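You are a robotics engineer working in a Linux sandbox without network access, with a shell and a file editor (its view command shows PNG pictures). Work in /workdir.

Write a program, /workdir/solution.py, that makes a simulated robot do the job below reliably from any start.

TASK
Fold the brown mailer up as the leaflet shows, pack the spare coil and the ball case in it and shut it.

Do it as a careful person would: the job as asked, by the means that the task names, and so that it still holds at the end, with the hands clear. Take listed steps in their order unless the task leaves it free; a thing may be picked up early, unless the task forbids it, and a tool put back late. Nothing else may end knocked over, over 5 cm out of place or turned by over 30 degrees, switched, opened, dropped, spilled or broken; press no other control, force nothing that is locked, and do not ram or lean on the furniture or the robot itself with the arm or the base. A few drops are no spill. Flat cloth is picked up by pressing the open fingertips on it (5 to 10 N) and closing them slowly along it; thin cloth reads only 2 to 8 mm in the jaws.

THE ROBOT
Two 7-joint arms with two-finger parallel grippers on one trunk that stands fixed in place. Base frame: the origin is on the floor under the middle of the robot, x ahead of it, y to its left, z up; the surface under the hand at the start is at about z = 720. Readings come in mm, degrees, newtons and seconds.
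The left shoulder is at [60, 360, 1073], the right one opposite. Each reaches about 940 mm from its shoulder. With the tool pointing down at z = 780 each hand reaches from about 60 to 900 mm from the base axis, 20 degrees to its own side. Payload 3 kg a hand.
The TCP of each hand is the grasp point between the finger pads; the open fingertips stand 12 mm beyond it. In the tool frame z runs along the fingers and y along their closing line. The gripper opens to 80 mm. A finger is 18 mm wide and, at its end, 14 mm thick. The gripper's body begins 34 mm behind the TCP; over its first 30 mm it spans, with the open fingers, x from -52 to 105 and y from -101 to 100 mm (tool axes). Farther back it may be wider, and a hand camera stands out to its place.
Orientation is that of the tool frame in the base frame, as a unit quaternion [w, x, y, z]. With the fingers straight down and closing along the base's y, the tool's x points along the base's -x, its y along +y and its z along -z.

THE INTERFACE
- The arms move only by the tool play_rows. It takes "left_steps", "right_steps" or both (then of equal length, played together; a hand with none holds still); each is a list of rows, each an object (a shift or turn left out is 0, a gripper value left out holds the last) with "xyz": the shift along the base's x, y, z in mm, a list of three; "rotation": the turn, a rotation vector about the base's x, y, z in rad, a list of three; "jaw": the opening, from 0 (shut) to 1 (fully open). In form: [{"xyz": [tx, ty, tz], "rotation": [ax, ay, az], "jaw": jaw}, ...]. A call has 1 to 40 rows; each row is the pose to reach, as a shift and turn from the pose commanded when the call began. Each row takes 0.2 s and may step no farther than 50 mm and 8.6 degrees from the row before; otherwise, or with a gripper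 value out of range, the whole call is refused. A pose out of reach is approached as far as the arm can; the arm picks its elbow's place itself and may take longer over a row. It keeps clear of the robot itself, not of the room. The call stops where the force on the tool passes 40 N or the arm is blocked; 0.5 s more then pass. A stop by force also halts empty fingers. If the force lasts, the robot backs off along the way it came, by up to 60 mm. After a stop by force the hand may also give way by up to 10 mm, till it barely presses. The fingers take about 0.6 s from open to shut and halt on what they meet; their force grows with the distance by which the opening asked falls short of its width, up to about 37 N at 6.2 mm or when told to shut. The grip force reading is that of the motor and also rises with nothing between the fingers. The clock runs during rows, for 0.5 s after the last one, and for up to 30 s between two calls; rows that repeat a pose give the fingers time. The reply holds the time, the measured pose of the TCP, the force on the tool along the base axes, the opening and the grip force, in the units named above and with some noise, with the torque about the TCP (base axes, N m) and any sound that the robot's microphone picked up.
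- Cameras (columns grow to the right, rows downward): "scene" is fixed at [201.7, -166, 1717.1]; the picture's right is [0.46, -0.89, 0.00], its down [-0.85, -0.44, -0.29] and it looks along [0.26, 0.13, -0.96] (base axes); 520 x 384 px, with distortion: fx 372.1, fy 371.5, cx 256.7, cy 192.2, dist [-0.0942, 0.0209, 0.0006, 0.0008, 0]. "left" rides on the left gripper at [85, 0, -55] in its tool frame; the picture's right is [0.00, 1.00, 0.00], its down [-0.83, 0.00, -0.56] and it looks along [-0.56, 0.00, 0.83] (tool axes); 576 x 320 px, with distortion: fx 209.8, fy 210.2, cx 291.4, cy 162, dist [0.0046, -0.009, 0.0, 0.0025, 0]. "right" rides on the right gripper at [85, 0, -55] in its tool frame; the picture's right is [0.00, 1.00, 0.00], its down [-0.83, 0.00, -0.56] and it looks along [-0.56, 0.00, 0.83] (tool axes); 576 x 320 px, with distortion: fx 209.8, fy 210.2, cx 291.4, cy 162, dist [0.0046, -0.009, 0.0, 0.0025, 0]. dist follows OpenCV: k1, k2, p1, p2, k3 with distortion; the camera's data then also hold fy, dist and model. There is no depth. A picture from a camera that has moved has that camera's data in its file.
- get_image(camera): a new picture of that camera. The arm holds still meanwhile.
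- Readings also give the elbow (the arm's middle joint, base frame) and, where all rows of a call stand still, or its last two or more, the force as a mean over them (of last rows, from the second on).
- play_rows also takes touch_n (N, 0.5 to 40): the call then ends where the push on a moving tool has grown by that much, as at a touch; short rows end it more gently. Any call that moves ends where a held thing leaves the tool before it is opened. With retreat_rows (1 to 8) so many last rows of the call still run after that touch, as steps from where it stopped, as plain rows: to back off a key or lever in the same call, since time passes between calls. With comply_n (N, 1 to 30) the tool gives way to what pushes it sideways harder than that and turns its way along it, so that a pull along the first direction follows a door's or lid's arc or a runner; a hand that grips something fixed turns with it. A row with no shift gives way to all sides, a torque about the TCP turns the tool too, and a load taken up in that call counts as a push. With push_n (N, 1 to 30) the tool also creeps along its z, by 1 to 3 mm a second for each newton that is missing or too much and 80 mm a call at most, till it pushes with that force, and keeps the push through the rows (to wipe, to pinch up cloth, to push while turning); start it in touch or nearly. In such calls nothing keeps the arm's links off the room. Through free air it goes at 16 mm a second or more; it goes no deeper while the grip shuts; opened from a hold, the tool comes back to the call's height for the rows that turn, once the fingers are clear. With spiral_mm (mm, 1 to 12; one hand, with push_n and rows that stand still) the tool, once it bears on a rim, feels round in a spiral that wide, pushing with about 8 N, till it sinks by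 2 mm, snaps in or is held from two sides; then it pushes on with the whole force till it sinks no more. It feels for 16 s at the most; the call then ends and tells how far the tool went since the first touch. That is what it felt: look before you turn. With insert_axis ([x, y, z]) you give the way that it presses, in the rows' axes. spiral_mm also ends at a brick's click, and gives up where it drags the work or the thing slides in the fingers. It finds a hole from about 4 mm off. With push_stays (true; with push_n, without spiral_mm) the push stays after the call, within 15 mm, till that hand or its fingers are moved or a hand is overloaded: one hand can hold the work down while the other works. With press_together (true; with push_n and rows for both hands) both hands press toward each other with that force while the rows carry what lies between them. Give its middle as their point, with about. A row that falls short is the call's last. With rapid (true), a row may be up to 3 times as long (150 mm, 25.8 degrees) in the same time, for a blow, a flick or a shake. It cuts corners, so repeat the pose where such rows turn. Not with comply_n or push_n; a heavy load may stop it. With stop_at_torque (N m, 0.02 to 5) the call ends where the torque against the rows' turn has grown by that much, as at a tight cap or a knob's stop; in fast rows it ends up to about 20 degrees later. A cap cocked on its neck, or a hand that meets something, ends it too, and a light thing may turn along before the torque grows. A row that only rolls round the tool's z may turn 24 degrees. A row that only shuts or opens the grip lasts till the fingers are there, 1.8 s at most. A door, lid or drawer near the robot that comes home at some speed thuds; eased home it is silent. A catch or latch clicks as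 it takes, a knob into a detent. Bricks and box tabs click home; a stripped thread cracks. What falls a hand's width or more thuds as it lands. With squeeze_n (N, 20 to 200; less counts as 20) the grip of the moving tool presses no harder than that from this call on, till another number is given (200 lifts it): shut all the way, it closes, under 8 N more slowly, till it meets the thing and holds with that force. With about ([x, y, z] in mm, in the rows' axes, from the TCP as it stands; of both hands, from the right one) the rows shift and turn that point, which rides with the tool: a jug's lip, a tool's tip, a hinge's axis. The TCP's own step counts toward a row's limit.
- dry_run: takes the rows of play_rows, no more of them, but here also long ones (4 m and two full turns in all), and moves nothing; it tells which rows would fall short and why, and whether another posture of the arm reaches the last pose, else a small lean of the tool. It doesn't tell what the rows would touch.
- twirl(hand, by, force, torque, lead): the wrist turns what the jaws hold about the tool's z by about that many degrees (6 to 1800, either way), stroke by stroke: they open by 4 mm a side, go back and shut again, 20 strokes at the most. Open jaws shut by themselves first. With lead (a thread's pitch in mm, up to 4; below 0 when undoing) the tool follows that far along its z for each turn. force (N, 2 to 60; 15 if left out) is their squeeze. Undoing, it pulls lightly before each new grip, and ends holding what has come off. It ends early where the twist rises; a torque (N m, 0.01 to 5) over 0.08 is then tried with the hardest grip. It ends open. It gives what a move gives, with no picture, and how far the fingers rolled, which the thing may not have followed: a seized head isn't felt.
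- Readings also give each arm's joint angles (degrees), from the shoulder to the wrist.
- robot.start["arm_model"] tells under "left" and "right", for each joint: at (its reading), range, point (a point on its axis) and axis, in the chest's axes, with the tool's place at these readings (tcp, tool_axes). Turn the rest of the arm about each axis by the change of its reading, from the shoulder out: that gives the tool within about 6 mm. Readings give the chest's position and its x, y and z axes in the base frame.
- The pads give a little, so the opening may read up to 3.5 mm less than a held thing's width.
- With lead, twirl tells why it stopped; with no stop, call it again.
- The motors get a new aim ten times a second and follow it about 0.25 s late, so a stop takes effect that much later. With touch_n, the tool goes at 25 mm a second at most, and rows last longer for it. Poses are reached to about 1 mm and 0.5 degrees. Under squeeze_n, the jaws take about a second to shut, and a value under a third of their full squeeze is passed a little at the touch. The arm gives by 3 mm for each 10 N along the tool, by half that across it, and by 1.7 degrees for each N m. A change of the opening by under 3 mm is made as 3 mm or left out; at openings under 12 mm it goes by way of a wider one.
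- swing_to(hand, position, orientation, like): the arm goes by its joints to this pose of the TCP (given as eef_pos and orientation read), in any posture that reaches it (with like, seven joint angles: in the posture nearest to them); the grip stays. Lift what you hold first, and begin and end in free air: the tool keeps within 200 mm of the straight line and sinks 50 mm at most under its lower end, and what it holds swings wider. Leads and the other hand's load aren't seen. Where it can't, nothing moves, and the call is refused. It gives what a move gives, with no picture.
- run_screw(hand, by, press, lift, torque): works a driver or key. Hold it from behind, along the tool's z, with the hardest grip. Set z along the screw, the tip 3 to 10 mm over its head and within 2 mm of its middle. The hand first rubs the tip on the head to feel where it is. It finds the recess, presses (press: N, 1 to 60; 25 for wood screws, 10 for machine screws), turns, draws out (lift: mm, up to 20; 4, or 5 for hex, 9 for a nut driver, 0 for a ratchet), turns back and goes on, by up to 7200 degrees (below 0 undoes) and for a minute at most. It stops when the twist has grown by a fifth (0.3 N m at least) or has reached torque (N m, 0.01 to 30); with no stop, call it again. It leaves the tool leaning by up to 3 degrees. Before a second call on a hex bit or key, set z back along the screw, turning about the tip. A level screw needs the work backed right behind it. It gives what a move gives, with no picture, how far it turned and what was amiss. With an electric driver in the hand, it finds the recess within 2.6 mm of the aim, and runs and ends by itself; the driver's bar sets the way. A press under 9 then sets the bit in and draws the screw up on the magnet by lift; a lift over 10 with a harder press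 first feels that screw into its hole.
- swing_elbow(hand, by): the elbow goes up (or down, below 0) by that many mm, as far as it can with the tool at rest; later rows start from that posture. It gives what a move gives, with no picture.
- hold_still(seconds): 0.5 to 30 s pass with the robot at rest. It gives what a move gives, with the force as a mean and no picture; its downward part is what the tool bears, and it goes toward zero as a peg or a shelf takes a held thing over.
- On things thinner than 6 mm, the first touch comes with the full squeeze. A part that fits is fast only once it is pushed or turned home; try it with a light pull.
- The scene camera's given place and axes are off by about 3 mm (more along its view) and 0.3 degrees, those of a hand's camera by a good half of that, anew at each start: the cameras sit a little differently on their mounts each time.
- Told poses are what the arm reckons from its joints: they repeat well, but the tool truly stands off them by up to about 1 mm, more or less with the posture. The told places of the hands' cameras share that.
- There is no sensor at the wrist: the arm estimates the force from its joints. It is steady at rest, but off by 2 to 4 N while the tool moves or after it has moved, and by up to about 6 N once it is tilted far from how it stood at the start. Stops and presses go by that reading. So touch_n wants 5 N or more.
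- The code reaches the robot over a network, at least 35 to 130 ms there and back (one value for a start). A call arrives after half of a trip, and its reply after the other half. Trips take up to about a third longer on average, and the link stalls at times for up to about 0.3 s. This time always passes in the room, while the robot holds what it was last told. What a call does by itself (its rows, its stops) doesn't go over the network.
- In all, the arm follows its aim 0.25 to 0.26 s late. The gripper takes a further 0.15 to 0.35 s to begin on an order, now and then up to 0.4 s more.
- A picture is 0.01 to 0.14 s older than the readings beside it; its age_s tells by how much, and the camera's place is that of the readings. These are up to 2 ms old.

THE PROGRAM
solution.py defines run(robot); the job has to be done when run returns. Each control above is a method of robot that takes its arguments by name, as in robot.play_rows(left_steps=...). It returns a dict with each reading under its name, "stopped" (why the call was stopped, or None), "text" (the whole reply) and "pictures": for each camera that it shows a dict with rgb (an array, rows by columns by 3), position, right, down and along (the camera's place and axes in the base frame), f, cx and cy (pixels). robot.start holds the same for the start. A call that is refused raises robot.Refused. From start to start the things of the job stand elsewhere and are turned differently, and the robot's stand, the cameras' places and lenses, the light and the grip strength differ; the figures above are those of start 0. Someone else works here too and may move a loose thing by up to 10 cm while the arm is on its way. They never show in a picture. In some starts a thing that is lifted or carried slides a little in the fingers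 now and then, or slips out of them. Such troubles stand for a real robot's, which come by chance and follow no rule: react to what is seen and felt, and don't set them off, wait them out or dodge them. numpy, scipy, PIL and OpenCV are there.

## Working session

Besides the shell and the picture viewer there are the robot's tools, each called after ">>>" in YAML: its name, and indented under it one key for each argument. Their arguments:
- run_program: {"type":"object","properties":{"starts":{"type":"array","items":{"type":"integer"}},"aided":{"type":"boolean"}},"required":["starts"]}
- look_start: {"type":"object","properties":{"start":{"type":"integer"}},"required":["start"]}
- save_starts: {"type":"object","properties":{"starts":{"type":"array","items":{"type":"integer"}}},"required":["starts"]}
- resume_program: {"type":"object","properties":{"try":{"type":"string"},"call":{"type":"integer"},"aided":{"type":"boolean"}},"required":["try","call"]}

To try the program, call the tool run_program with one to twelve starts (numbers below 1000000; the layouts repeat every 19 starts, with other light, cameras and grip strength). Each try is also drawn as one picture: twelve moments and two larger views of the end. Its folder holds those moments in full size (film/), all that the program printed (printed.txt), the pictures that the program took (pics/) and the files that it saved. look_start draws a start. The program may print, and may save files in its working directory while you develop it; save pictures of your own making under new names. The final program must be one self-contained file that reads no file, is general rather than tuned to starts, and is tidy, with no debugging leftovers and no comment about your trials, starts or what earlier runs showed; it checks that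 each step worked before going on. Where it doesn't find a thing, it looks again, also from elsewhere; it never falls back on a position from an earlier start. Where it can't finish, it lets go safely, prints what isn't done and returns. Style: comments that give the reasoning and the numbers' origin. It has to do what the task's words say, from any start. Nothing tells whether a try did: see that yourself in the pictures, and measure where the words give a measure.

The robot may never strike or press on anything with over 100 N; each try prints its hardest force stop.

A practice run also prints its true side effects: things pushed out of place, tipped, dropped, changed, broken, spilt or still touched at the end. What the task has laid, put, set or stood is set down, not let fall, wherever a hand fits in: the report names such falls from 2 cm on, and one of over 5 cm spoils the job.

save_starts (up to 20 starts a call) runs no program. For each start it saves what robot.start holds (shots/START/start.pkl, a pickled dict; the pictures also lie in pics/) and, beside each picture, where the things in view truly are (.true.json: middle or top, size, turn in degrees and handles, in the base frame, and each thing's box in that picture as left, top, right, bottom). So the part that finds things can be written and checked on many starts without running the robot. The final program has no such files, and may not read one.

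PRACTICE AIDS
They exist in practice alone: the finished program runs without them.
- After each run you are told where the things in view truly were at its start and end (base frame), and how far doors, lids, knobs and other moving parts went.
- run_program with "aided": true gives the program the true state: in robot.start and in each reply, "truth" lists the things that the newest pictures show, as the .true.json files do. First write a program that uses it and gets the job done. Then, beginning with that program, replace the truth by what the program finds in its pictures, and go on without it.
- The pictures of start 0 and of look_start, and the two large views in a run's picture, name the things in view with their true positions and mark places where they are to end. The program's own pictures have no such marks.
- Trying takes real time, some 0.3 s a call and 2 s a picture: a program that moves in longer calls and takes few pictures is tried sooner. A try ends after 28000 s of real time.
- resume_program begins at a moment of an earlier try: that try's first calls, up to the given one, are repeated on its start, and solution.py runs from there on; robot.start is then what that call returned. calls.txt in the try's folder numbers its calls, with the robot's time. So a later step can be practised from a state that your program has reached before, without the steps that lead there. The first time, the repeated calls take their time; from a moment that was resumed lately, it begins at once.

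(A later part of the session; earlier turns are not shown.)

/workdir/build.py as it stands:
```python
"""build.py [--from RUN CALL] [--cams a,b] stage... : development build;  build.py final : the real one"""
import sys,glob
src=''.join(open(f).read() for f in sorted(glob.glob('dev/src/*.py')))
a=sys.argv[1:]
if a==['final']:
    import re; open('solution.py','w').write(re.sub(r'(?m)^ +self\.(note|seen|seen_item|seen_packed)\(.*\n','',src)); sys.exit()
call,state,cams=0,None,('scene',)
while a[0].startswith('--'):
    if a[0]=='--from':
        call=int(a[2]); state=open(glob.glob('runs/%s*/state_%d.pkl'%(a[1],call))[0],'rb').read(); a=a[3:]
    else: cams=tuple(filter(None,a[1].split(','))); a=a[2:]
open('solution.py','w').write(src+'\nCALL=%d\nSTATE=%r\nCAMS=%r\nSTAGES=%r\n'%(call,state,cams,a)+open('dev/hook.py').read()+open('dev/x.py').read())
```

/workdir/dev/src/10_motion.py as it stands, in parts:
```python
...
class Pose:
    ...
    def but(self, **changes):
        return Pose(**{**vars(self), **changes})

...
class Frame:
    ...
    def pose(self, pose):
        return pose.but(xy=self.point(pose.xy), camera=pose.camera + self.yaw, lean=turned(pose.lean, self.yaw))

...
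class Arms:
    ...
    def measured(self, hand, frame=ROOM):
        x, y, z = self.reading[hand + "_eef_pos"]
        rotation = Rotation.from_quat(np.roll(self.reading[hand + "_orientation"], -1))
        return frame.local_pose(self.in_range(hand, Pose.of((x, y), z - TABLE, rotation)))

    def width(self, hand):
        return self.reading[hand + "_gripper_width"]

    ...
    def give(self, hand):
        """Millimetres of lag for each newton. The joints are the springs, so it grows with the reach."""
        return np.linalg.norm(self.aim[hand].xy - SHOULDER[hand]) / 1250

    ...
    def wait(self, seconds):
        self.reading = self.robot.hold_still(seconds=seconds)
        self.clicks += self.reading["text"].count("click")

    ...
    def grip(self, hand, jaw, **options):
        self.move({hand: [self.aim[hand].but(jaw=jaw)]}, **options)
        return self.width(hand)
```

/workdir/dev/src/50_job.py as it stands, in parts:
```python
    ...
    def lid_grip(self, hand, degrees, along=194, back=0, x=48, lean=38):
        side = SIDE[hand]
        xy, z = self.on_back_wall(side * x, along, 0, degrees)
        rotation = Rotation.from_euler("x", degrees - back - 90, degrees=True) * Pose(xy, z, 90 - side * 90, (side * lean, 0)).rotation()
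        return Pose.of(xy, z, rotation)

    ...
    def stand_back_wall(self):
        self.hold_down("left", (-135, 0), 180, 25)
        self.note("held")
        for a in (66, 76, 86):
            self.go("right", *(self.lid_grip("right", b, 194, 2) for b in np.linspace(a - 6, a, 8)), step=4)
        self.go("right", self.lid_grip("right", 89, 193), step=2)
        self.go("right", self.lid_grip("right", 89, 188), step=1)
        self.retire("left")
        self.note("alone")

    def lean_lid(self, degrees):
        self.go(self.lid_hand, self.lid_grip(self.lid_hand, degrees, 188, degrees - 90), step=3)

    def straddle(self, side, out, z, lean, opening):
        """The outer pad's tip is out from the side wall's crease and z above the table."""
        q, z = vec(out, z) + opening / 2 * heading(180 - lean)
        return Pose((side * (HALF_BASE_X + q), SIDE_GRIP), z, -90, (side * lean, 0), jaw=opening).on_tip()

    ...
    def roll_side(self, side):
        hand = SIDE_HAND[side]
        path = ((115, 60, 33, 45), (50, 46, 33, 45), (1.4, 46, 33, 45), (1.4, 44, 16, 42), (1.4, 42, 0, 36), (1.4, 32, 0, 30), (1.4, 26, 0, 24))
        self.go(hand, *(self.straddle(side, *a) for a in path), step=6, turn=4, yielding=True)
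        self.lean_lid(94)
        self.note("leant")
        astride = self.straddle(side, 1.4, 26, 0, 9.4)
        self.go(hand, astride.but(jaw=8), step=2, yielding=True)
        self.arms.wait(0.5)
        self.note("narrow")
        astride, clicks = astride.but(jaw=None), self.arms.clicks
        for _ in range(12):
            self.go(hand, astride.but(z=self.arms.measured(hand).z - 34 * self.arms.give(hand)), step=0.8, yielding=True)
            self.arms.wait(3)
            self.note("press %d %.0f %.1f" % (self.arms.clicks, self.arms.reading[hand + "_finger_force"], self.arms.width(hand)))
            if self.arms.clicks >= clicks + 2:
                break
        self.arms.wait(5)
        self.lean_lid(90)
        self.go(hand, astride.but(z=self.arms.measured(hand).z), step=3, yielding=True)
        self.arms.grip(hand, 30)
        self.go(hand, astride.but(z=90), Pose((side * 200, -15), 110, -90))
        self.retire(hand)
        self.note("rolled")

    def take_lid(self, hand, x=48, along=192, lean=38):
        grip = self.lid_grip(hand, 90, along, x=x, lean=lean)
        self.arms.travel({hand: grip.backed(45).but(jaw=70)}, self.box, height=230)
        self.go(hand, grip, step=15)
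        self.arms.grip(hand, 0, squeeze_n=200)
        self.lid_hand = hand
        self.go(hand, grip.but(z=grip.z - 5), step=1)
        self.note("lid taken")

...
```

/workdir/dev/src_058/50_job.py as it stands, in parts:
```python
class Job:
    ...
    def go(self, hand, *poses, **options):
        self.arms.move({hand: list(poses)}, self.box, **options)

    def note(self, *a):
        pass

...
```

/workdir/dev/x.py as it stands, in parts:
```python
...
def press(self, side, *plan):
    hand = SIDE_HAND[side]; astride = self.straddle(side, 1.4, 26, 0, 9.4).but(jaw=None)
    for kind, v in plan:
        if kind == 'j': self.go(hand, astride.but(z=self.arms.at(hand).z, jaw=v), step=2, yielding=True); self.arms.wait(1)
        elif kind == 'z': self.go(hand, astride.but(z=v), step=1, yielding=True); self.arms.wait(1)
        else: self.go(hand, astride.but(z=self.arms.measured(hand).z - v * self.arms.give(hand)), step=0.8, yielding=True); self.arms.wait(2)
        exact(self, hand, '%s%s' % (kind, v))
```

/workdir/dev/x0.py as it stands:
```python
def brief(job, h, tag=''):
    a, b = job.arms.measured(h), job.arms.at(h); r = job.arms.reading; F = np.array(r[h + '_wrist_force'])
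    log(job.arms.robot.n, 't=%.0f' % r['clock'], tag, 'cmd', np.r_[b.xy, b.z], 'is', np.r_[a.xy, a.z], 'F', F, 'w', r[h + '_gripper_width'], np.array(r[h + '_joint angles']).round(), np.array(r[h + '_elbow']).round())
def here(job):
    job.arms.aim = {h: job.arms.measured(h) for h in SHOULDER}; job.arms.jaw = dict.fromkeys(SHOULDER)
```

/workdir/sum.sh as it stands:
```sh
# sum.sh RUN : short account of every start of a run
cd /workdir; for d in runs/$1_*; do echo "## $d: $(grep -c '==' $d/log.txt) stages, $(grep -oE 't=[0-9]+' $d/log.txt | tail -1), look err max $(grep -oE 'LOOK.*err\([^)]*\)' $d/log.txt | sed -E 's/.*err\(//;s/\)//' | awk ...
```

```bash
cd /workdir; for s in 19 20 36; do grep -E ' (alone|raised|side|leant|narrow|press|rolled):' runs/077_start$s/log.txt | head -9 | cut -c1-170; echo; done; grep -E 'front ear|over:' runs/077_start20/log.txt | cut -c1-170 | tail -6
```

```text
231 t=436 alone: box(-4 1 0) bw=84 tf=-2 || r(48 57 194) e(0 1 4) F(-5 1 8) w3 | 
239 t=459 raised: box(0 -1 0) lfe=90 liw=23 low=90 l=9 || l(-75 -15 104) e(-1 0 -1) F(-3 -1 -2) w3 | r(51 58 194) e(1 2 4) F(0 -1 6) w3 | 
243 t=465 side: box(-1 -2 0) lfe=85 liw=39 low=50 || l(-191 -15 138) e(0 0 1) F(0 0 1) w45 | r(50 57 194) e(0 1 4) F(-4 1 7) w3 | 
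249 t=480 leant: box(0 -3 0) lbe=90 lfe=90 liw=131 low=90 lwt=26 l=17 tf=-8 || l(-78 -15 40) e(0 0 2) F(-1 -2 4) w23 | r(51 41 192) e(3 2 3) F(3 4 6) w3 | 
252 t=483 narrow: box(-3 -4 -1) liw=123 lwt=52 || l(-87 -15 38) e(-2 0 0) F(-4 -3 4) w11 | r(48 40 192) e(0 0 3) F(-2 2 8) w3 | 
255 t=490 press: box(-3 -4 -1) liw=119 lwt=61 || l(-88 -14 33) e(-3 1 5) F(-7 -4 16) w9 | r(48 40 192) e(0 0 3) F(-1 2 8) w3 | 
260 t=501 press: box(-2 -3 0) bw=88 liw=90 lwt=90 l=7 tf=-5 || l(-87 -13 30) e(-2 2 8) F(-11 -3 23) w10 | r(49 41 194) e(1 1 5) F(-3 -2 9) w3 | 
269 t=519 rolled: box(-2 -3 0) z3 tilt3 tf=0 || r(49 54 194) e(1 2 4) F(0 -1 9) w3 | 
294 t=562 raised: box(-3 0 -1) z2 tilt1 rbe=89 rfe=89 riw=24 row=88 || l(-50 54 194) e(0 1 5) F(-2 2 13) w3 | r(75 -15 104) e(1 0 0) F(2 -1 -4) w3 | 

246 t=464 alone: box(-1 3 0) bw=83 l=10 tf=-4 || r(50 57 195) e(2 1 6) F(3 0 14) w3 | 
254 t=487 raised: box(1 -1 0) z2 tilt1 lbe=89 lfe=89 liw=24 low=89 lwt=-1 || l(-75 -14 104) e(-1 1 -1) F(-3 -2 -3) w3 | r(52 55 195) e(1 0 6) F(1 1 14) w3 | 
258 t=494 side: box(1 0 0) lbe=86 lfe=85 liw=39 low=49 || l(-191 -15 137) e(0 0 -1) F(-1 0 0) w45 | r(51 54 195) e(0 0 5) F(-1 1 15) w3 | 
264 t=509 leant: box(1 -1 0) lbe=90 lfe=90 liw=131 low=90 lwt=27 l=17 tf=-9 || l(-78 -15 39) e(0 0 1) F(-2 -2 1) w23 | r(51 42 193) e(3 3 4) F(6 0 12) w3 | 
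267 t=512 narrow: box(-2 -1 -1) liw=123 lwt=54 || l(-86 -15 38) e(-1 0 0) F(-4 -2 1) w10 | r(49 41 193) e(1 2 4) F(2 -2 12) w3 | 
270 t=519 press: box(-1 -1 -1) liw=119 lwt=60 || l(-87 -14 32) e(-2 1 5) F(-6 -3 15) w9 | r(49 41 193) e(1 1 4) F(2 -2 12) w3 | 
273 t=525 press: box(-1 -1 -1) bw=87 liw=100 lwt=81 l=10 || l(-86 -13 30) e(-1 2 9) F(-8 -5 24) w10 | r(49 40 194) e(1 1 5) F(2 -3 15) w3 | 
282 t=541 rolled: box(-1 -1 0) z3 tilt3 l=8 tf=-2 || r(49 54 195) e(1 1 5) F(4 -1 14) w3 | 
307 t=586 raised: box(1 -1 0) z3 tilt2 rbe=90 rfe=90 riw=22 row=90 || l(-50 52 193) e(-1 1 5) F(-2 0 11) w3 | r(75 -15 104) e(1 0 0) F(1 0 -7) w3 | 

246 t=480 alone: box(-3 -24 0) bw=77 || r(48 55 190) e(0 0 1) F(-1 -1 0) w2 | 
287 t=548 alone: box(-3 -9 0) bw=82 l=6 || r(48 56 191) e(0 0 2) F(-1 0 2) w2 | 
295 t=571 raised: box(0 0 0) z2 tilt1 lbe=89 lfe=89 liw=23 low=89 || l(-75 -15 104) e(0 0 0) F(-2 -1 -1) w2 | r(53 67 191) e(1 0 2) F(0 0 4) w2 | 
299 t=578 side: box(1 -1 0) lbe=86 lfe=85 liw=39 low=49 || l(-192 -16 137) e(-1 -1 -1) F(-1 -3 -1) w45 | r(52 67 191) e(0 0 1) F(-2 0 3) w2 | 
305 t=593 leant: box(-2 -6 -1) bw=87 lbe=90 lfe=90 liw=127 low=90 lwt=30 tf=-4 || l(-79 -15 38) e(-1 0 0) F(0 -1 0) w24 | r(50 40 191) e(2 1 2) F(1 1 4) w2 | 
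308 t=596 narrow: box(-3 -6 0) liw=124 lwt=54 || l(-86 -15 38) e(-1 0 0) F(-2 -1 0) w10 | r(49 40 191) e(1 1 2) F(-1 1 6) w2 | 
311 t=603 press: box(-3 -6 0) liw=119 lwt=61 || l(-87 -14 32) e(-2 1 5) F(-4 -3 17) w9 | r(49 40 191) e(1 0 2) F(-1 1 5) w2 | 
314 t=609 press: box(-3 -5 0) bw=89 liw=99 lwt=81 || l(-86 -13 30) e(-1 2 9) F(-6 -5 29) w10 | r(49 39 191) e(1 0 2) F(-1 1 5) w2 | 
323 t=626 rolled: box(-4 -5 0) l=0 tf=2 || r(48 52 191) e(0 0 2) F(-3 0 3) w2 | 

188 t=359 front ear: box(1 0 0) fw=88 lfe=85 || l(-86 -9 110) e(-1 0 0) F(-1 -1 0) w25 | r(142 26 17) e(-1 1 9) F(0 -5 23) w50 | 
203 t=395 over: box(1 1 0) fw=82 rfe=142 || l(-144 27 16) e(-1 2 8) F(-3 -2 22) w49 | r(50 -30 40) e(3 3 2) F(7 4 3) w6 | 
207 t=400 front ear: box(1 1 0) fw=87 rfe=85 || l(-144 27 16) e(-1 2 8) F(-2 -3 22) w49 | r(85 -9 110) e(0 0 0) F(-2 1 -2) w25 | 
399 t=743 over: box(3 2 1) llw=153 || l(-48 20 136) e(0 0 0) F(0 -2 1) w0 | r(31 53 200) e(0 0 5) F(0 -2 13) w3 | 
425 t=792 over: box(0 0 0) rlw=156 || l(-31 52 199) e(0 1 4) F(-1 -2 12) w3 | r(48 19 136) e(-1 0 0) F(-2 -1 3) w0 | 
447 t=831 flap over: box(3 7 0) l=6 tf=82 || l(1 17 166) e(1 0 3) F(-1 -3 8) w3 | 
```

```bash
cd /workdir; python3 - <<'EOF'
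import sys,re; sys.path.insert(0,'dev'); from ed import sub
s=open('dev/src/50_job.py').read()
a=s.index('        astride = self.straddle(side, 1.4, 26, 0, 9.4)\n'); b=s.index('        self.arms.grip(hand, 30)\n        self.go(hand, astride.but(z=90)')
s=s[:a]+'''        astride, clicks = self.straddle(side, 1.4, 26, 0, 9.4).but(jaw=None), self.arms.clicks
        for jaw in (8, 6, 4, 8):
            self.go(hand, astride.but(z=self.arms.measured(hand).z + 2, jaw=jaw), step=2, yielding=True)
            for force in (10, 13, 16, 20, 33, 33):
                self.bear_down(hand, astride, force)
                self.arms.wait(1.5)
            self.note("press %d %.0f %.1f" % (self.arms.clicks, self.arms.reading[hand + "_finger_force"], self.arms.width(hand)))
            if self.arms.clicks >= clicks + 2:
                break
        self.lean_lid(90)
        self.bear_down(hand, astride, 0)
'''+s[b:]
open('dev/src/50_job.py','w').write(s)
sub('50_job.py',("""        self.go(self.lid_hand, self.lid_grip(self.lid_hand, degrees, 188, degrees - 90), step=3)
""","""        self.bear_down(self.lid_hand, self.lid_grip(self.lid_hand, degrees, back=degrees - 90), 12)
"""),
("""    def lean_lid(self""","""    def bear_down(self, hand, pose, force):
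        self.go(hand, pose.but(z=self.arms.measured(hand).z - force * self.arms.give(hand)), step=1, yielding=True)

    def lean_lid(self"""),
("""        self.go("right", self.lid_grip("right", 89, 193), step=2)
        self.go("right", self.lid_grip("right", 89, 188), step=1)
""","""        self.lean_lid(88)
        self.lean_lid(90)
"""),
("""        self.go(hand, grip.but(z=grip.z - 5), step=1)
""","""        self.bear_down(hand, grip, 12)
"""))
EOF
cp dev/x0.py dev/x.py; python3 build.py '0:11'; python3 dev/smoke.py 2>&1 | tail -3
```

```text
    v=G['View'](c); im=np.zeros((320,576,3),np.uint8)+np.uint8(200); job=JOB[0]; pr=G['prism']
TypeError: View.__init__() missing 2 required positional arguments: 'fingers' and 'hand'
```

>>> run_program:
  starts: [21,23,24,27,28,29]
  aided: true

```text
start 21: the program ran to its end; ended at 920 s after 490 calls; force stops 1, the hardest at 40 N; side effects: none; picture: runs/081_start21/film.png
truly, at the start (base frame, mm): brown mailer middle [567.0, -53.0, 721.0], turned 11.0 degrees; spare coil middle [656.0, 315.0, 729.0], turned -148.0 degrees; brown mailer inside top [566.0, -49.0, 723.0], turned 11.0 degrees; ball case middle [467.0, -215.0, 729.0], turned 171.0 degrees; brown mailer tuck flap middle [523.0, 185.0, 721.0], turned to -0.0 degrees (shut 90.0, open 0.0); brown mailer lid middle [537.0, 109.0, 721.0], turned to -0.0 degrees (shut 90.0, open 0.0); brown mailer left lid wing middle [439.0, 91.0, 721.0], turned to 0.0 degrees (shut 90.0, open 0.0); brown mailer back wall middle [552.0, 29.0, 721.0], turned to -0.0 degrees (shut 90.0, open 0.0); brown mailer right lid wing middle [634.0, 127.0, 721.0], turned to 0.0 degrees (shut 90.0, open 0.0); brown mailer left back ear middle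 [446.0, 8.0, 721.0], turned to 0.0 degrees (shut 90.0, open 0.0); brown mailer left front ear middle [476.0, -153.0, 721.0], turned to -0.0 degrees (shut 90.0, open 0.0); brown mailer front wall middle [582.0, -134.0, 721.0], turned to 0.0 degrees (shut 90.0, open 0.0); brown mailer right back ear middle [658.0, 47.0, 721.0], turned to 0.0 degrees (shut 90.0, open 0.0); brown mailer left outer wall middle [450.0, -74.0, 721.0], turned to -0.0 degrees (shut 90.0, open 0.0); brown mailer right front ear middle [688.0, -113.0, 721.0], turned to -0.0 degrees (shut 90.0, open 0.0); brown mailer left wall top middle [417.0, -81.0, 721.0], turned to 0.0 degrees (shut 90.0, open 0.0)
truly, at the end (base frame, mm): brown mailer left wall top middle [512.0, 109.0, 783.0], turned to 80.5 degrees (shut 90.0, open 0.0); brown mailer right wall top middle [505.0, -61.0, 783.0], turned to 82.9 degrees (shut 90.0, open 0.0); brown mailer left outer wall middle [512.0, 112.0, 752.0], turned to 89.6 degrees (shut 90.0, open 0.0); brown mailer right outer wall middle [505.0, -65.0, 752.0], turned to 89.6 degrees (shut 90.0, open 0.0); brown mailer right lid wing middle [507.0, -53.0, 758.0], turned to 91.3 degrees (shut 90.0, open 0.0); brown mailer left inner wall middle [512.0, 105.0, 754.0], turned to 98.7 degrees (shut 90.0, open 0.0); brown mailer right inner wall middle [506.0, -58.0, 753.0], turned to 96.4 degrees (shut 90.0, open 0.0); brown mailer lid middle [509.0, 24.0, 780.0], turned to 91.5 degrees (shut 90.0, open 0.0); brown mailer back wall middle [561.0, 22.0, 752.0], turned to 91.1 degrees (shut 90.0, open 0.0); brown mailer front wall middle [456.0, 26.0, 752.0], turned to 89.3 degrees (shut 90.0, open 0.0)
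truly, parts that move: brown mailer tuck flap turns from 90 (shut) to 0 (open) degrees: -0 at the start, -8.5 to 112.3 on the way, 88.1 at the end; brown mailer lid turns from 90 (shut) to 0 (open) degrees: -0 at the start, -5.6 to 91.5 on the way, 91.5 at the end; brown mailer left lid wing turns from 90 (shut) to 0 (open) degrees: 0 at the start, 0 to 153.6 on the way, 91.2 at the end; brown mailer back wall turns from 90 (shut) to 0 (open) degrees: -0 at the start, -0 to 91.3 on the way, 91.1 at the end; brown mailer right lid wing turns from 90 (shut) to 0 (open) degrees: 0 at the start, 0 to 153.4 on the way, 91.3 at the end; brown mailer left back ear turns from 90 (shut) to 0 (open) degrees: 0 at the start, 0 to 147.3 on the way, 89.5 at the end; brown mailer left front ear turns from 90 (shut) to 0 (open) degrees: -0 at the start, -35.2 to 142.9 on the way, 89.5 at the end; brown mailer front wall turns from 90 (shut) to 0 (open) degrees: 0 at the start, 0 to 148.6 on the way, 89.3 at the end

start 23: the program ran to its end; ended at 908 s after 491 calls; force stops 2, the hardest at 40 N; side effects: none; picture: runs/081_start23/film.png
truly, at the start (base frame, mm): brown mailer middle [593.0, 95.0, 721.0], turned 88.0 degrees; spare coil middle [722.0, 269.0, 729.0], turned 142.0 degrees; brown mailer inside top [589.0, 96.0, 723.0], turned 88.0 degrees; ball case middle [458.0, -235.0, 729.0], turned -19.0 degrees; brown mailer left inner wall middle [586.0, -90.0, 721.0], turned to 0.0 degrees (shut 90.0, open 0.0); brown mailer left wall top middle [587.0, -57.0, 721.0], turned to 0.0 degrees (shut 90.0, open 0.0); brown mailer left outer wall middle [589.0, -23.0, 721.0], turned to -0.0 degrees (shut 90.0, open 0.0); brown mailer left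 back ear middle [507.0, -9.0, 721.0], turned to 0.0 degrees (shut 90.0, open 0.0); brown mailer left front ear middle [671.0, -16.0, 721.0], turned to -0.0 degrees (shut 90.0, open 0.0); brown mailer right inner wall middle [601.0, 281.0, 721.0], turned to 0.0 degrees (shut 90.0, open 0.0); brown mailer left lid wing middle [425.0, 3.0, 721.0], turned to 0.0 degrees (shut 90.0, open 0.0); brown mailer right wall top middle [599.0, 248.0, 721.0], turned to 0.0 degrees (shut 90.0, open 0.0); brown mailer right outer wall middle [598.0, 214.0, 721.0], turned to -0.0 degrees (shut 90.0, open 0.0); brown mailer right back ear middle [516.0, 207.0, 721.0], turned to 0.0 degrees (shut 90.0, open 0.0); leaflet middle [874.0, -23.0, 853.0], turned -89.0 degrees; brown mailer right lid wing middle [433.0, 201.0, 721.0], turned to 0.0 degrees (shut 90.0, open 0.0)
truly, at the end (base frame, mm): brown mailer left wall top middle [505.0, 107.0, 783.0], turned to 87.1 degrees (shut 90.0, open 0.0); brown mailer right wall top middle [508.0, -63.0, 783.0], turned to 88.4 degrees (shut 90.0, open 0.0); brown mailer left outer wall middle [505.0, 111.0, 752.0], turned to 89.5 degrees (shut 90.0, open 0.0); brown mailer left lid wing middle [507.0, 98.0, 758.0], turned to 92.1 degrees (shut 90.0, open 0.0); brown mailer right outer wall middle [508.0, -66.0, 752.0], turned to 89.5 degrees (shut 90.0, open 0.0); brown mailer right lid wing middle [509.0, -54.0, 758.0], turned to 91.2 degrees (shut 90.0, open 0.0); brown mailer left inner wall middle [505.0, 103.0, 753.0], turned to 92.2 degrees (shut 90.0, open 0.0); brown mailer right inner wall middle [507.0, -59.0, 753.0], turned to 90.9 degrees (shut 90.0, open 0.0); brown mailer lid middle [507.0, 22.0, 780.0], turned to 91.5 degrees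 (shut 90.0, open 0.0); brown mailer back wall middle [558.0, 23.0, 752.0], turned to 91.1 degrees (shut 90.0, open 0.0); brown mailer front wall middle [453.0, 21.0, 752.0], turned to 89.3 degrees (shut 90.0, open 0.0)
truly, parts that move: brown mailer left inner wall turns from 90 (shut) to 0 (open) degrees: 0 at the start, 0 to 135.4 on the way, 92.2 at the end; brown mailer left wall top turns from 90 (shut) to 0 (open) degrees: 0 at the start, -1.1 to 89.1 on the way, 87.1 at the end; brown mailer left outer wall turns from 90 (shut) to 0 (open) degrees: -0 at the start, -1.1 to 90.5 on the way, 89.5 at the end; brown mailer left back ear turns from 90 (shut) to 0 (open) degrees: 0 at the start, 0 to 146.1 on the way, 89.4 at the end; brown mailer left front ear turns from 90 (shut) to 0 (open) degrees: -0 at the start, -25.6 to 142.3 on the way, 89.4 at the end; brown mailer right inner wall turns from 90 (shut) to 0 (open) degrees: 0 at the start, 0 to 137.3 on the way, 90.9 at the end; brown mailer left lid wing turns from 90 (shut) to 0 (open) degrees: 0 at the start, 0 to 154.5 on the way, 92.1 at the end; brown mailer right wall top turns from 90 (shut) to 0 (open) degrees: 0 at the start, -0.7 to 90.1 on the way, 88.4 at the end

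start 24: the program ran to its end; ended at 882 s after 476 calls; force stops 0; side effects: none; picture: runs/081_start24/film.png
truly, at the start (base frame, mm): brown mailer middle [447.0, -53.0, 721.0], turned -8.0 degrees; spare coil middle [481.0, 386.0, 729.0], turned -85.0 degrees; brown mailer inside top [447.0, -49.0, 723.0], turned -8.0 degrees; ball case middle [458.0, -287.0, 729.0], turned 129.0 degrees; brown mailer right lid wing middle [569.0, 96.0, 721.0], turned to 0.0 degrees (shut 90.0, open 0.0); brown mailer tuck flap middle [482.0, 187.0, 721.0], turned to -0.0 degrees (shut 90.0, open 0.0); leaflet middle [820.0, 40.0, 853.0], turned -89.0 degrees; brown mailer lid middle [471.0, 110.0, 721.0], turned to -0.0 degrees (shut 90.0, open 0.0); brown mailer front wall middle [435.0, -135.0, 721.0], turned to 0.0 degrees (shut 90.0, open 0.0); brown mailer right front ear middle [542.0, -149.0, 721.0], turned to -0.0 degrees (shut 90.0, open 0.0); brown mailer right back ear middle [566.0, 12.0, 721.0], turned to 0.0 degrees (shut 90.0, open 0.0); brown mailer left front ear middle [328.0, -118.0, 721.0], turned to -0.0 degrees (shut 90.0, open 0.0); brown mailer back wall middle [459.0, 29.0, 721.0], turned to -0.0 degrees (shut 90.0, open 0.0); brown mailer right outer wall middle [565.0, -70.0, 721.0], turned to -0.0 degrees (shut 90.0, open 0.0); brown mailer left lid wing middle [373.0, 124.0, 721.0], turned to 0.0 degrees (shut 90.0, open 0.0); brown mailer right wall top middle [598.0, -75.0, 721.0], turned to 0.0 degrees (shut 90.0, open 0.0)
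truly, at the end (base frame, mm): brown mailer left wall top middle [501.0, 109.0, 783.0], turned to 85.6 degrees (shut 90.0, open 0.0); brown mailer right wall top middle [489.0, -61.0, 783.0], turned to 88.7 degrees (shut 90.0, open 0.0); brown mailer left outer wall middle [501.0, 112.0, 752.0], turned to 89.6 degrees (shut 90.0, open 0.0); brown mailer left lid wing middle [501.0, 100.0, 758.0], turned to 92.3 degrees (shut 90.0, open 0.0); brown mailer right outer wall middle [489.0, -64.0, 752.0], turned to 89.5 degrees (shut 90.0, open 0.0); brown mailer right lid wing middle [491.0, -52.0, 758.0], turned to 91.8 degrees (shut 90.0, open 0.0); brown mailer left inner wall middle [500.0, 105.0, 753.0], turned to 93.7 degrees (shut 90.0, open 0.0); brown mailer right inner wall middle [489.0, -57.0, 753.0], turned to 90.6 degrees (shut 90.0, open 0.0); brown mailer lid middle [495.0, 24.0, 780.0], turned to 91.5 degrees (shut 90.0, open 0.0); brown mailer back wall middle [547.0, 21.0, 752.0], turned to 91.1 degrees (shut 90.0, open 0.0); brown mailer front wall middle [442.0, 28.0, 752.0], turned to 89.3 degrees (shut 90.0, open 0.0); leaflet middle [820.0, 40.0, 853.0], turned -89.0 degrees
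truly, parts that move: brown mailer right lid wing turns from 90 (shut) to 0 (open) degrees: 0 at the start, 0 to 154.7 on the way, 91.8 at the end; brown mailer tuck flap turns from 90 (shut) to 0 (open) degrees: -0 at the start, -8.4 to 109 on the way, 88.1 at the end; brown mailer lid turns from 90 (shut) to 0 (open) degrees: -0 at the start, -0 to 91.5 on the way, 91.5 at the end; brown mailer front wall turns from 90 (shut) to 0 (open) degrees: 0 at the start, 0 to 149.3 on the way, 89.3 at the end; brown mailer right front ear turns from 90 (shut) to 0 (open) degrees: -0 at the start, -38.1 to 142.8 on the way, 89.4 at the end; brown mailer right back ear turns from 90 (shut) to 0 (open) degrees: 0 at the start, 0 to 146.5 on the way, 89.4 at the end; brown mailer left front ear turns from 90 (shut) to 0 (open) degrees: -0 at the start, -38.1 to 143.3 on the way, 89.4 at the end; brown mailer back wall turns from 90 (shut) to 0 (open) degrees: -0 at the start, -0 to 91.3 on the way, 91.1 at the end

start 27: the program ran to its end; ended at 902 s after 476 calls; force stops 1, the hardest at 40 N; side effects: none; picture: runs/081_start27/film.png
truly, at the start (base frame, mm): brown mailer middle [508.0, 38.0, 721.0], turned -168.0 degrees; spare coil middle [549.0, 324.0, 729.0], turned 80.0 degrees; brown mailer inside top [509.0, 34.0, 723.0], turned -168.0 degrees; ball case middle [539.0, -274.0, 729.0], turned -93.0 degrees; brown mailer lid middle [543.0, -123.0, 721.0], turned to -0.0 degrees (shut 90.0, open 0.0); brown mailer tuck flap middle [559.0, -199.0, 721.0], turned to -0.0 degrees (shut 90.0, open 0.0); brown mailer left lid wing middle [640.0, -102.0, 721.0], turned to 0.0 degrees (shut 90.0, open 0.0); brown mailer back wall middle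 [525.0, -44.0, 721.0], turned to -0.0 degrees (shut 90.0, open 0.0); brown mailer right lid wing middle [446.0, -144.0, 721.0], turned to 0.0 degrees (shut 90.0, open 0.0); brown mailer left back ear middle [631.0, -19.0, 721.0], turned to 0.0 degrees (shut 90.0, open 0.0); brown mailer right back ear middle [420.0, -65.0, 721.0], turned to 0.0 degrees (shut 90.0, open 0.0); brown mailer left front ear middle [596.0, 140.0, 721.0], turned to -0.0 degrees (shut 90.0, open 0.0); brown mailer left outer wall middle [624.0, 63.0, 721.0], turned to -0.0 degrees (shut 90.0, open 0.0); brown mailer right outer wall middle [391.0, 12.0, 721.0], turned to -0.0 degrees (shut 90.0, open 0.0); brown mailer left wall top middle [657.0, 70.0, 721.0], turned to 0.0 degrees (shut 90.0, open 0.0); brown mailer right wall top middle [358.0, 5.0, 721.0], turned to -0.0 degrees (shut 90.0, open 0.0)
truly, at the end (base frame, mm): brown mailer right wall top middle [511.0, -53.0, 783.0], turned to 78.9 degrees (shut 90.0, open 0.0); brown mailer left wall top middle [518.0, 117.0, 783.0], turned to 83.9 degrees (shut 90.0, open 0.0); brown mailer right outer wall middle [511.0, -56.0, 752.0], turned to 89.6 degrees (shut 90.0, open 0.0); brown mailer left outer wall middle [518.0, 121.0, 752.0], turned to 89.6 degrees (shut 90.0, open 0.0); brown mailer right inner wall middle [511.0, -49.0, 754.0], turned to 100.3 degrees (shut 90.0, open 0.0); brown mailer left lid wing middle [519.0, 109.0, 758.0], turned to 91.5 degrees (shut 90.0, open 0.0); brown mailer left inner wall middle [518.0, 114.0, 753.0], turned to 95.4 degrees (shut 90.0, open 0.0); brown mailer lid middle [515.0, 32.0, 780.0], turned to 91.5 degrees (shut 90.0, open 0.0); brown mailer back wall middle [566.0, 30.0, 752.0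], turned to 91.1 degrees (shut 90.0, open 0.0); brown mailer front wall middle [462.0, 34.0, 752.0], turned to 89.3 degrees (shut 90.0, open 0.0)
truly, parts that move: brown mailer lid turns from 90 (shut) to 0 (open) degrees: -0 at the start, -4.3 to 91.5 on the way, 91.5 at the end; brown mailer tuck flap turns from 90 (shut) to 0 (open) degrees: -0 at the start, -8.9 to 112.6 on the way, 88.1 at the end; brown mailer left lid wing turns from 90 (shut) to 0 (open) degrees: 0 at the start, 0 to 154.2 on the way, 91.5 at the end; brown mailer back wall turns from 90 (shut) to 0 (open) degrees: -0 at the start, -0 to 91.3 on the way, 91.1 at the end; brown mailer right lid wing turns from 90 (shut) to 0 (open) degrees: 0 at the start, 0 to 155 on the way, 92 at the end; brown mailer left back ear turns from 90 (shut) to 0 (open) degrees: 0 at the start, 0 to 144.7 on the way, 89.5 at the end; brown mailer right back ear turns from 90 (shut) to 0 (open) degrees: 0 at the start, 0 to 146 on the way, 89.5 at the end; brown mailer left front ear turns from 90 (shut) to 0 (open) degrees: -0 at the start, -29.3 to 142.4 on the way, 89.5 at the end

start 28: the program ran to its end; ended at 888 s after 487 calls; force stops 0; side effects: none; picture: runs/081_start28/film.png
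truly, at the start (base frame, mm): brown mailer middle [504.0, 99.0, 721.0], turned -169.0 degrees; spare coil middle [509.0, 328.0, 729.0], turned -87.0 degrees; brown mailer inside top [505.0, 95.0, 723.0], turned -169.0 degrees; ball case middle [554.0, -368.0, 729.0], turned -57.0 degrees; brown mailer front wall middle [488.0, 180.0, 721.0], turned to 0.0 degrees (shut 90.0, open 0.0); brown mailer tuck flap middle [551.0, -138.0, 721.0], turned to -0.0 degrees (shut 90.0, open 0.0); brown mailer left front ear middle [595.0, 200.0, 721.0], turned to -0.0 degrees (shut 90.0, open 0.0); brown mailer right front ear middle [383.0, 159.0, 721.0], turned to -0.0 degrees (shut 90.0, open 0.0); brown mailer left lid wing middle [633.0, -43.0, 721.0], turned to 0.0 degrees (shut 90.0, open 0.0); brown mailer lid middle [536.0, -62.0, 721.0], turned to -0.0 degrees (shut 90.0, open 0.0); brown mailer left outer wall middle [621.0, 122.0, 721.0], turned to -0.0 degrees (shut 90.0, open 0.0); brown mailer right outer wall middle [388.0, 76.0, 721.0], turned to -0.0 degrees (shut 90.0, open 0.0); leaflet middle [821.0, 20.0, 853.0], turned -93.0 degrees; brown mailer left wall top middle [654.0, 129.0, 721.0], turned to 0.0 degrees (shut 90.0, open 0.0); brown mailer right lid wing middle [438.0, -81.0, 721.0], turned to 0.0 degrees (shut 90.0, open 0.0); brown mailer right wall top middle [354.0, 70.0, 721.0], turned to 0.0 degrees (shut 90.0, open 0.0)
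truly, at the end (base frame, mm): brown mailer left wall top middle [497.0, 113.0, 783.0], turned to 86.5 degrees (shut 90.0, open 0.0); brown mailer right wall top middle [494.0, -57.0, 783.0], turned to 80.3 degrees (shut 90.0, open 0.0); brown mailer left outer wall middle [497.0, 116.0, 752.0], turned to 89.6 degrees (shut 90.0, open 0.0); brown mailer right outer wall middle [494.0, -61.0, 752.0], turned to 89.6 degrees (shut 90.0, open 0.0); brown mailer left lid wing middle [498.0, 104.0, 758.0], turned to 91.7 degrees (shut 90.0, open 0.0); brown mailer right inner wall middle [494.0, -54.0, 754.0], turned to 99.0 degrees (shut 90.0, open 0.0); brown mailer left inner wall middle [497.0, 109.0, 753.0], turned to 92.8 degrees (shut 90.0, open 0.0); brown mailer lid middle [496.0, 28.0, 780.0], turned to 91.5 degrees (shut 90.0, open 0.0); brown mailer back wall middle [548.0, 27.0, 752.0], turned to 91.1 degrees (shut 90.0, open 0.0); brown mailer front wall middle [443.0, 29.0, 752.0], turned to 89.3 degrees (shut 90.0, open 0.0)
truly, parts that move: brown mailer front wall turns from 90 (shut) to 0 (open) degrees: 0 at the start, 0 to 149.6 on the way, 89.3 at the end; brown mailer tuck flap turns from 90 (shut) to 0 (open) degrees: -0 at the start, -8.6 to 109.4 on the way, 88.1 at the end; brown mailer left front ear turns from 90 (shut) to 0 (open) degrees: -0 at the start, -39.4 to 142.7 on the way, 89.4 at the end; brown mailer right front ear turns from 90 (shut) to 0 (open) degrees: -0 at the start, -39.4 to 142.9 on the way, 89.5 at the end; brown mailer left lid wing turns from 90 (shut) to 0 (open) degrees: 0 at the start, 0 to 154.5 on the way, 91.7 at the end; brown mailer lid turns from 90 (shut) to 0 (open) degrees: -0 at the start, -0 to 91.5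 on the way, 91.5 at the end; brown mailer left outer wall turns from 90 (shut) to 0 (open) degrees: -0 at the start, -1.6 to 90.5 on the way, 89.6 at the end; brown mailer right outer wall turns from 90 (shut) to 0 (open) degrees: -0 at the start, -0.5 to 90.5 on the way, 89.6 at the end

start 29: the program ran to its end; ended at 899 s after 474 calls; force stops 1, the hardest at 40 N; side effects: none; picture: runs/081_start29/film.png
truly, at the start (base frame, mm): brown mailer middle [530.0, 34.0, 721.0], turned 170.0 degrees; spare coil middle [583.0, 333.0, 729.0], turned -48.0 degrees; brown mailer inside top [529.0, 30.0, 723.0], turned 170.0 degrees; ball case middle [619.0, -318.0, 729.0], turned 13.0 degrees; brown mailer tuck flap middle [488.0, -204.0, 721.0], turned to -0.0 degrees (shut 90.0, open 0.0); brown mailer lid middle [502.0, -128.0, 721.0], turned to -0.0 degrees (shut 90.0, open 0.0); brown mailer left lid wing middle [600.0, -145.0, 721.0], turned to 0.0 degrees (shut 90.0, open 0.0); brown mailer right lid wing middle [404.0, -111.0, 721.0], turned to 0.0 degrees (shut 90.0, open 0.0); brown mailer back wall middle [516.0, -48.0, 721.0], turned to -0.0 degrees (shut 90.0, open 0.0); brown mailer left back ear middle [622.0, -65.0, 721.0], turned to 0.0 degrees (shut 90.0, open 0.0); brown mailer front wall middle [544.0, 116.0, 721.0], turned to 0.0 degrees (shut 90.0, open 0.0); brown mailer left front ear middle [650.0, 96.0, 721.0], turned to -0.0 degrees (shut 90.0, open 0.0); brown mailer right back ear middle [410.0, -27.0, 721.0], turned to 0.0 degrees (shut 90.0, open 0.0); brown mailer right front ear middle [438.0, 133.0, 721.0], turned to -0.0 degrees (shut 90.0, open 0.0); brown mailer left outer wall middle [647.0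, 14.0, 721.0], turned to -0.0 degrees (shut 90.0, open 0.0); brown mailer left wall top middle [681.0, 8.0, 721.0], turned to 0.0 degrees (shut 90.0, open 0.0)
truly, at the end (base frame, mm): brown mailer left wall top middle [509.0, 108.0, 783.0], turned to 81.3 degrees (shut 90.0, open 0.0); brown mailer right wall top middle [506.0, -63.0, 783.0], turned to 87.9 degrees (shut 90.0, open 0.0); brown mailer left outer wall middle [509.0, 111.0, 752.0], turned to 89.6 degrees (shut 90.0, open 0.0); brown mailer right outer wall middle [506.0, -66.0, 752.0], turned to 89.5 degrees (shut 90.0, open 0.0); brown mailer left inner wall middle [509.0, 104.0, 754.0], turned to 98.0 degrees (shut 90.0, open 0.0); brown mailer right lid wing middle [507.0, -54.0, 758.0], turned to 92.5 degrees (shut 90.0, open 0.0); brown mailer right inner wall middle [506.0, -59.0, 753.0], turned to 91.4 degrees (shut 90.0, open 0.0); brown mailer lid middle [508.0, 22.0, 780.0], turned to 91.5 degrees (shut 90.0, open 0.0); brown mailer back wall middle [559.0, 21.0, 752.0], turned to 91.1 degrees (shut 90.0, open 0.0); brown mailer front wall middle [455.0, 23.0, 752.0], turned to 89.3 degrees (shut 90.0, open 0.0)
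truly, parts that move: brown mailer tuck flap turns from 90 (shut) to 0 (open) degrees: -0 at the start, -8.2 to 113.8 on the way, 88.1 at the end; brown mailer lid turns from 90 (shut) to 0 (open) degrees: -0 at the start, -3.5 to 91.5 on the way, 91.5 at the end; brown mailer left lid wing turns from 90 (shut) to 0 (open) degrees: 0 at the start, 0 to 153.1 on the way, 91 at the end; brown mailer right lid wing turns from 90 (shut) to 0 (open) degrees: 0 at the start, 0 to 155.6 on the way, 92.5 at the end; brown mailer back wall turns from 90 (shut) to 0 (open) degrees: -0 at the start, -0 to 91.3 on the way, 91.1 at the end; brown mailer left back ear turns from 90 (shut) to 0 (open) degrees: 0 at the start, 0 to 146.3 on the way, 89.5 at the end; brown mailer front wall turns from 90 (shut) to 0 (open) degrees: 0 at the start, 0 to 148 on the way, 89.3 at the end; brown mailer left front ear turns from 90 (shut) to 0 (open) degrees: -0 at the start, -32.2 to 143.6 on the way, 89.5 at the end
```

```bash
cd /workdir; sh sum.sh 081 | grep -v -e 'heard: click, click.\]' -e 'row 4 (.*left the tool' -e PACKED | cut -c1-220
```

```text
## runs/081_start21: 11 stages, t=920, look err max 2.9 1.2 0.5, looks 25, presses 0
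   ! 51 ['stopped in row 10 (right hand): the force on the tool passed its limit at 40 N']
   ! 470 ['stopped in row 5 (left hand): the held thing left the tool; the commanded pose is now the measured one']
490 t=920 LOOK 0.98 (510 23 -92) err(-1.1 -0.8 0.3) l=90/92 tf=90/88
## runs/081_start23: 11 stages, t=908, look err max 3.6 2.9 0.9, looks 25, presses 0
   ! 61 ['stopped in row 3 (right hand): the force on the tool passed its limit at 40 N']
   ! 110 ['stopped in row 6 (left hand): the force on the tool passed its limit at 40 N']
491 t=908 LOOK 0.98 (507 21 -89) err(-0.7 -1.0 -0.1) l=89/92 tf=90/88
## runs/081_start24: 11 stages, t=882, look err max 4 4.5 0.9, looks 23, presses 0
   ! 460 ['stopped in row 3 (left hand): the held thing left the tool; the commanded pose is now the measured one']
476 t=882 LOOK 0.99 (495 23 -94) err(-1.3 0.3 0.2) l=90/92 tf=90/88
## runs/081_start27: 11 stages, t=902, look err max 3.1 2.5 0.6, looks 24, presses 0
   ! 47 ['stopped in row 3 (right hand): the force on the tool passed its limit at 40 N']
476 t=902 LOOK 0.99 (516 34 -92) err(2.0 -1.2 0.4) l=88/92 tf=90/88
## runs/081_start28: 11 stages, t=888, look err max 2.5 2.9 0.9, looks 23, presses 0
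   ! 471 ['stopped in row 3 (left hand): the held thing left the tool; the commanded pose is now the measured one']
487 t=888 LOOK 0.98 (496 28 -91) err(-0.1 0.3 -0.2) l=90/92 tf=90/88
## runs/081_start29: 11 stages, t=899, look err max 2.7 1.7 0.6, looks 23, presses 0
   ! 80 ['stopped in row 4 (left hand): the force on the tool passed its limit at 40 N']
474 t=899 LOOK 0.96 (508 22 -91) err(-0.2 -0.9 0.0) l=89/92 tf=90/88
```

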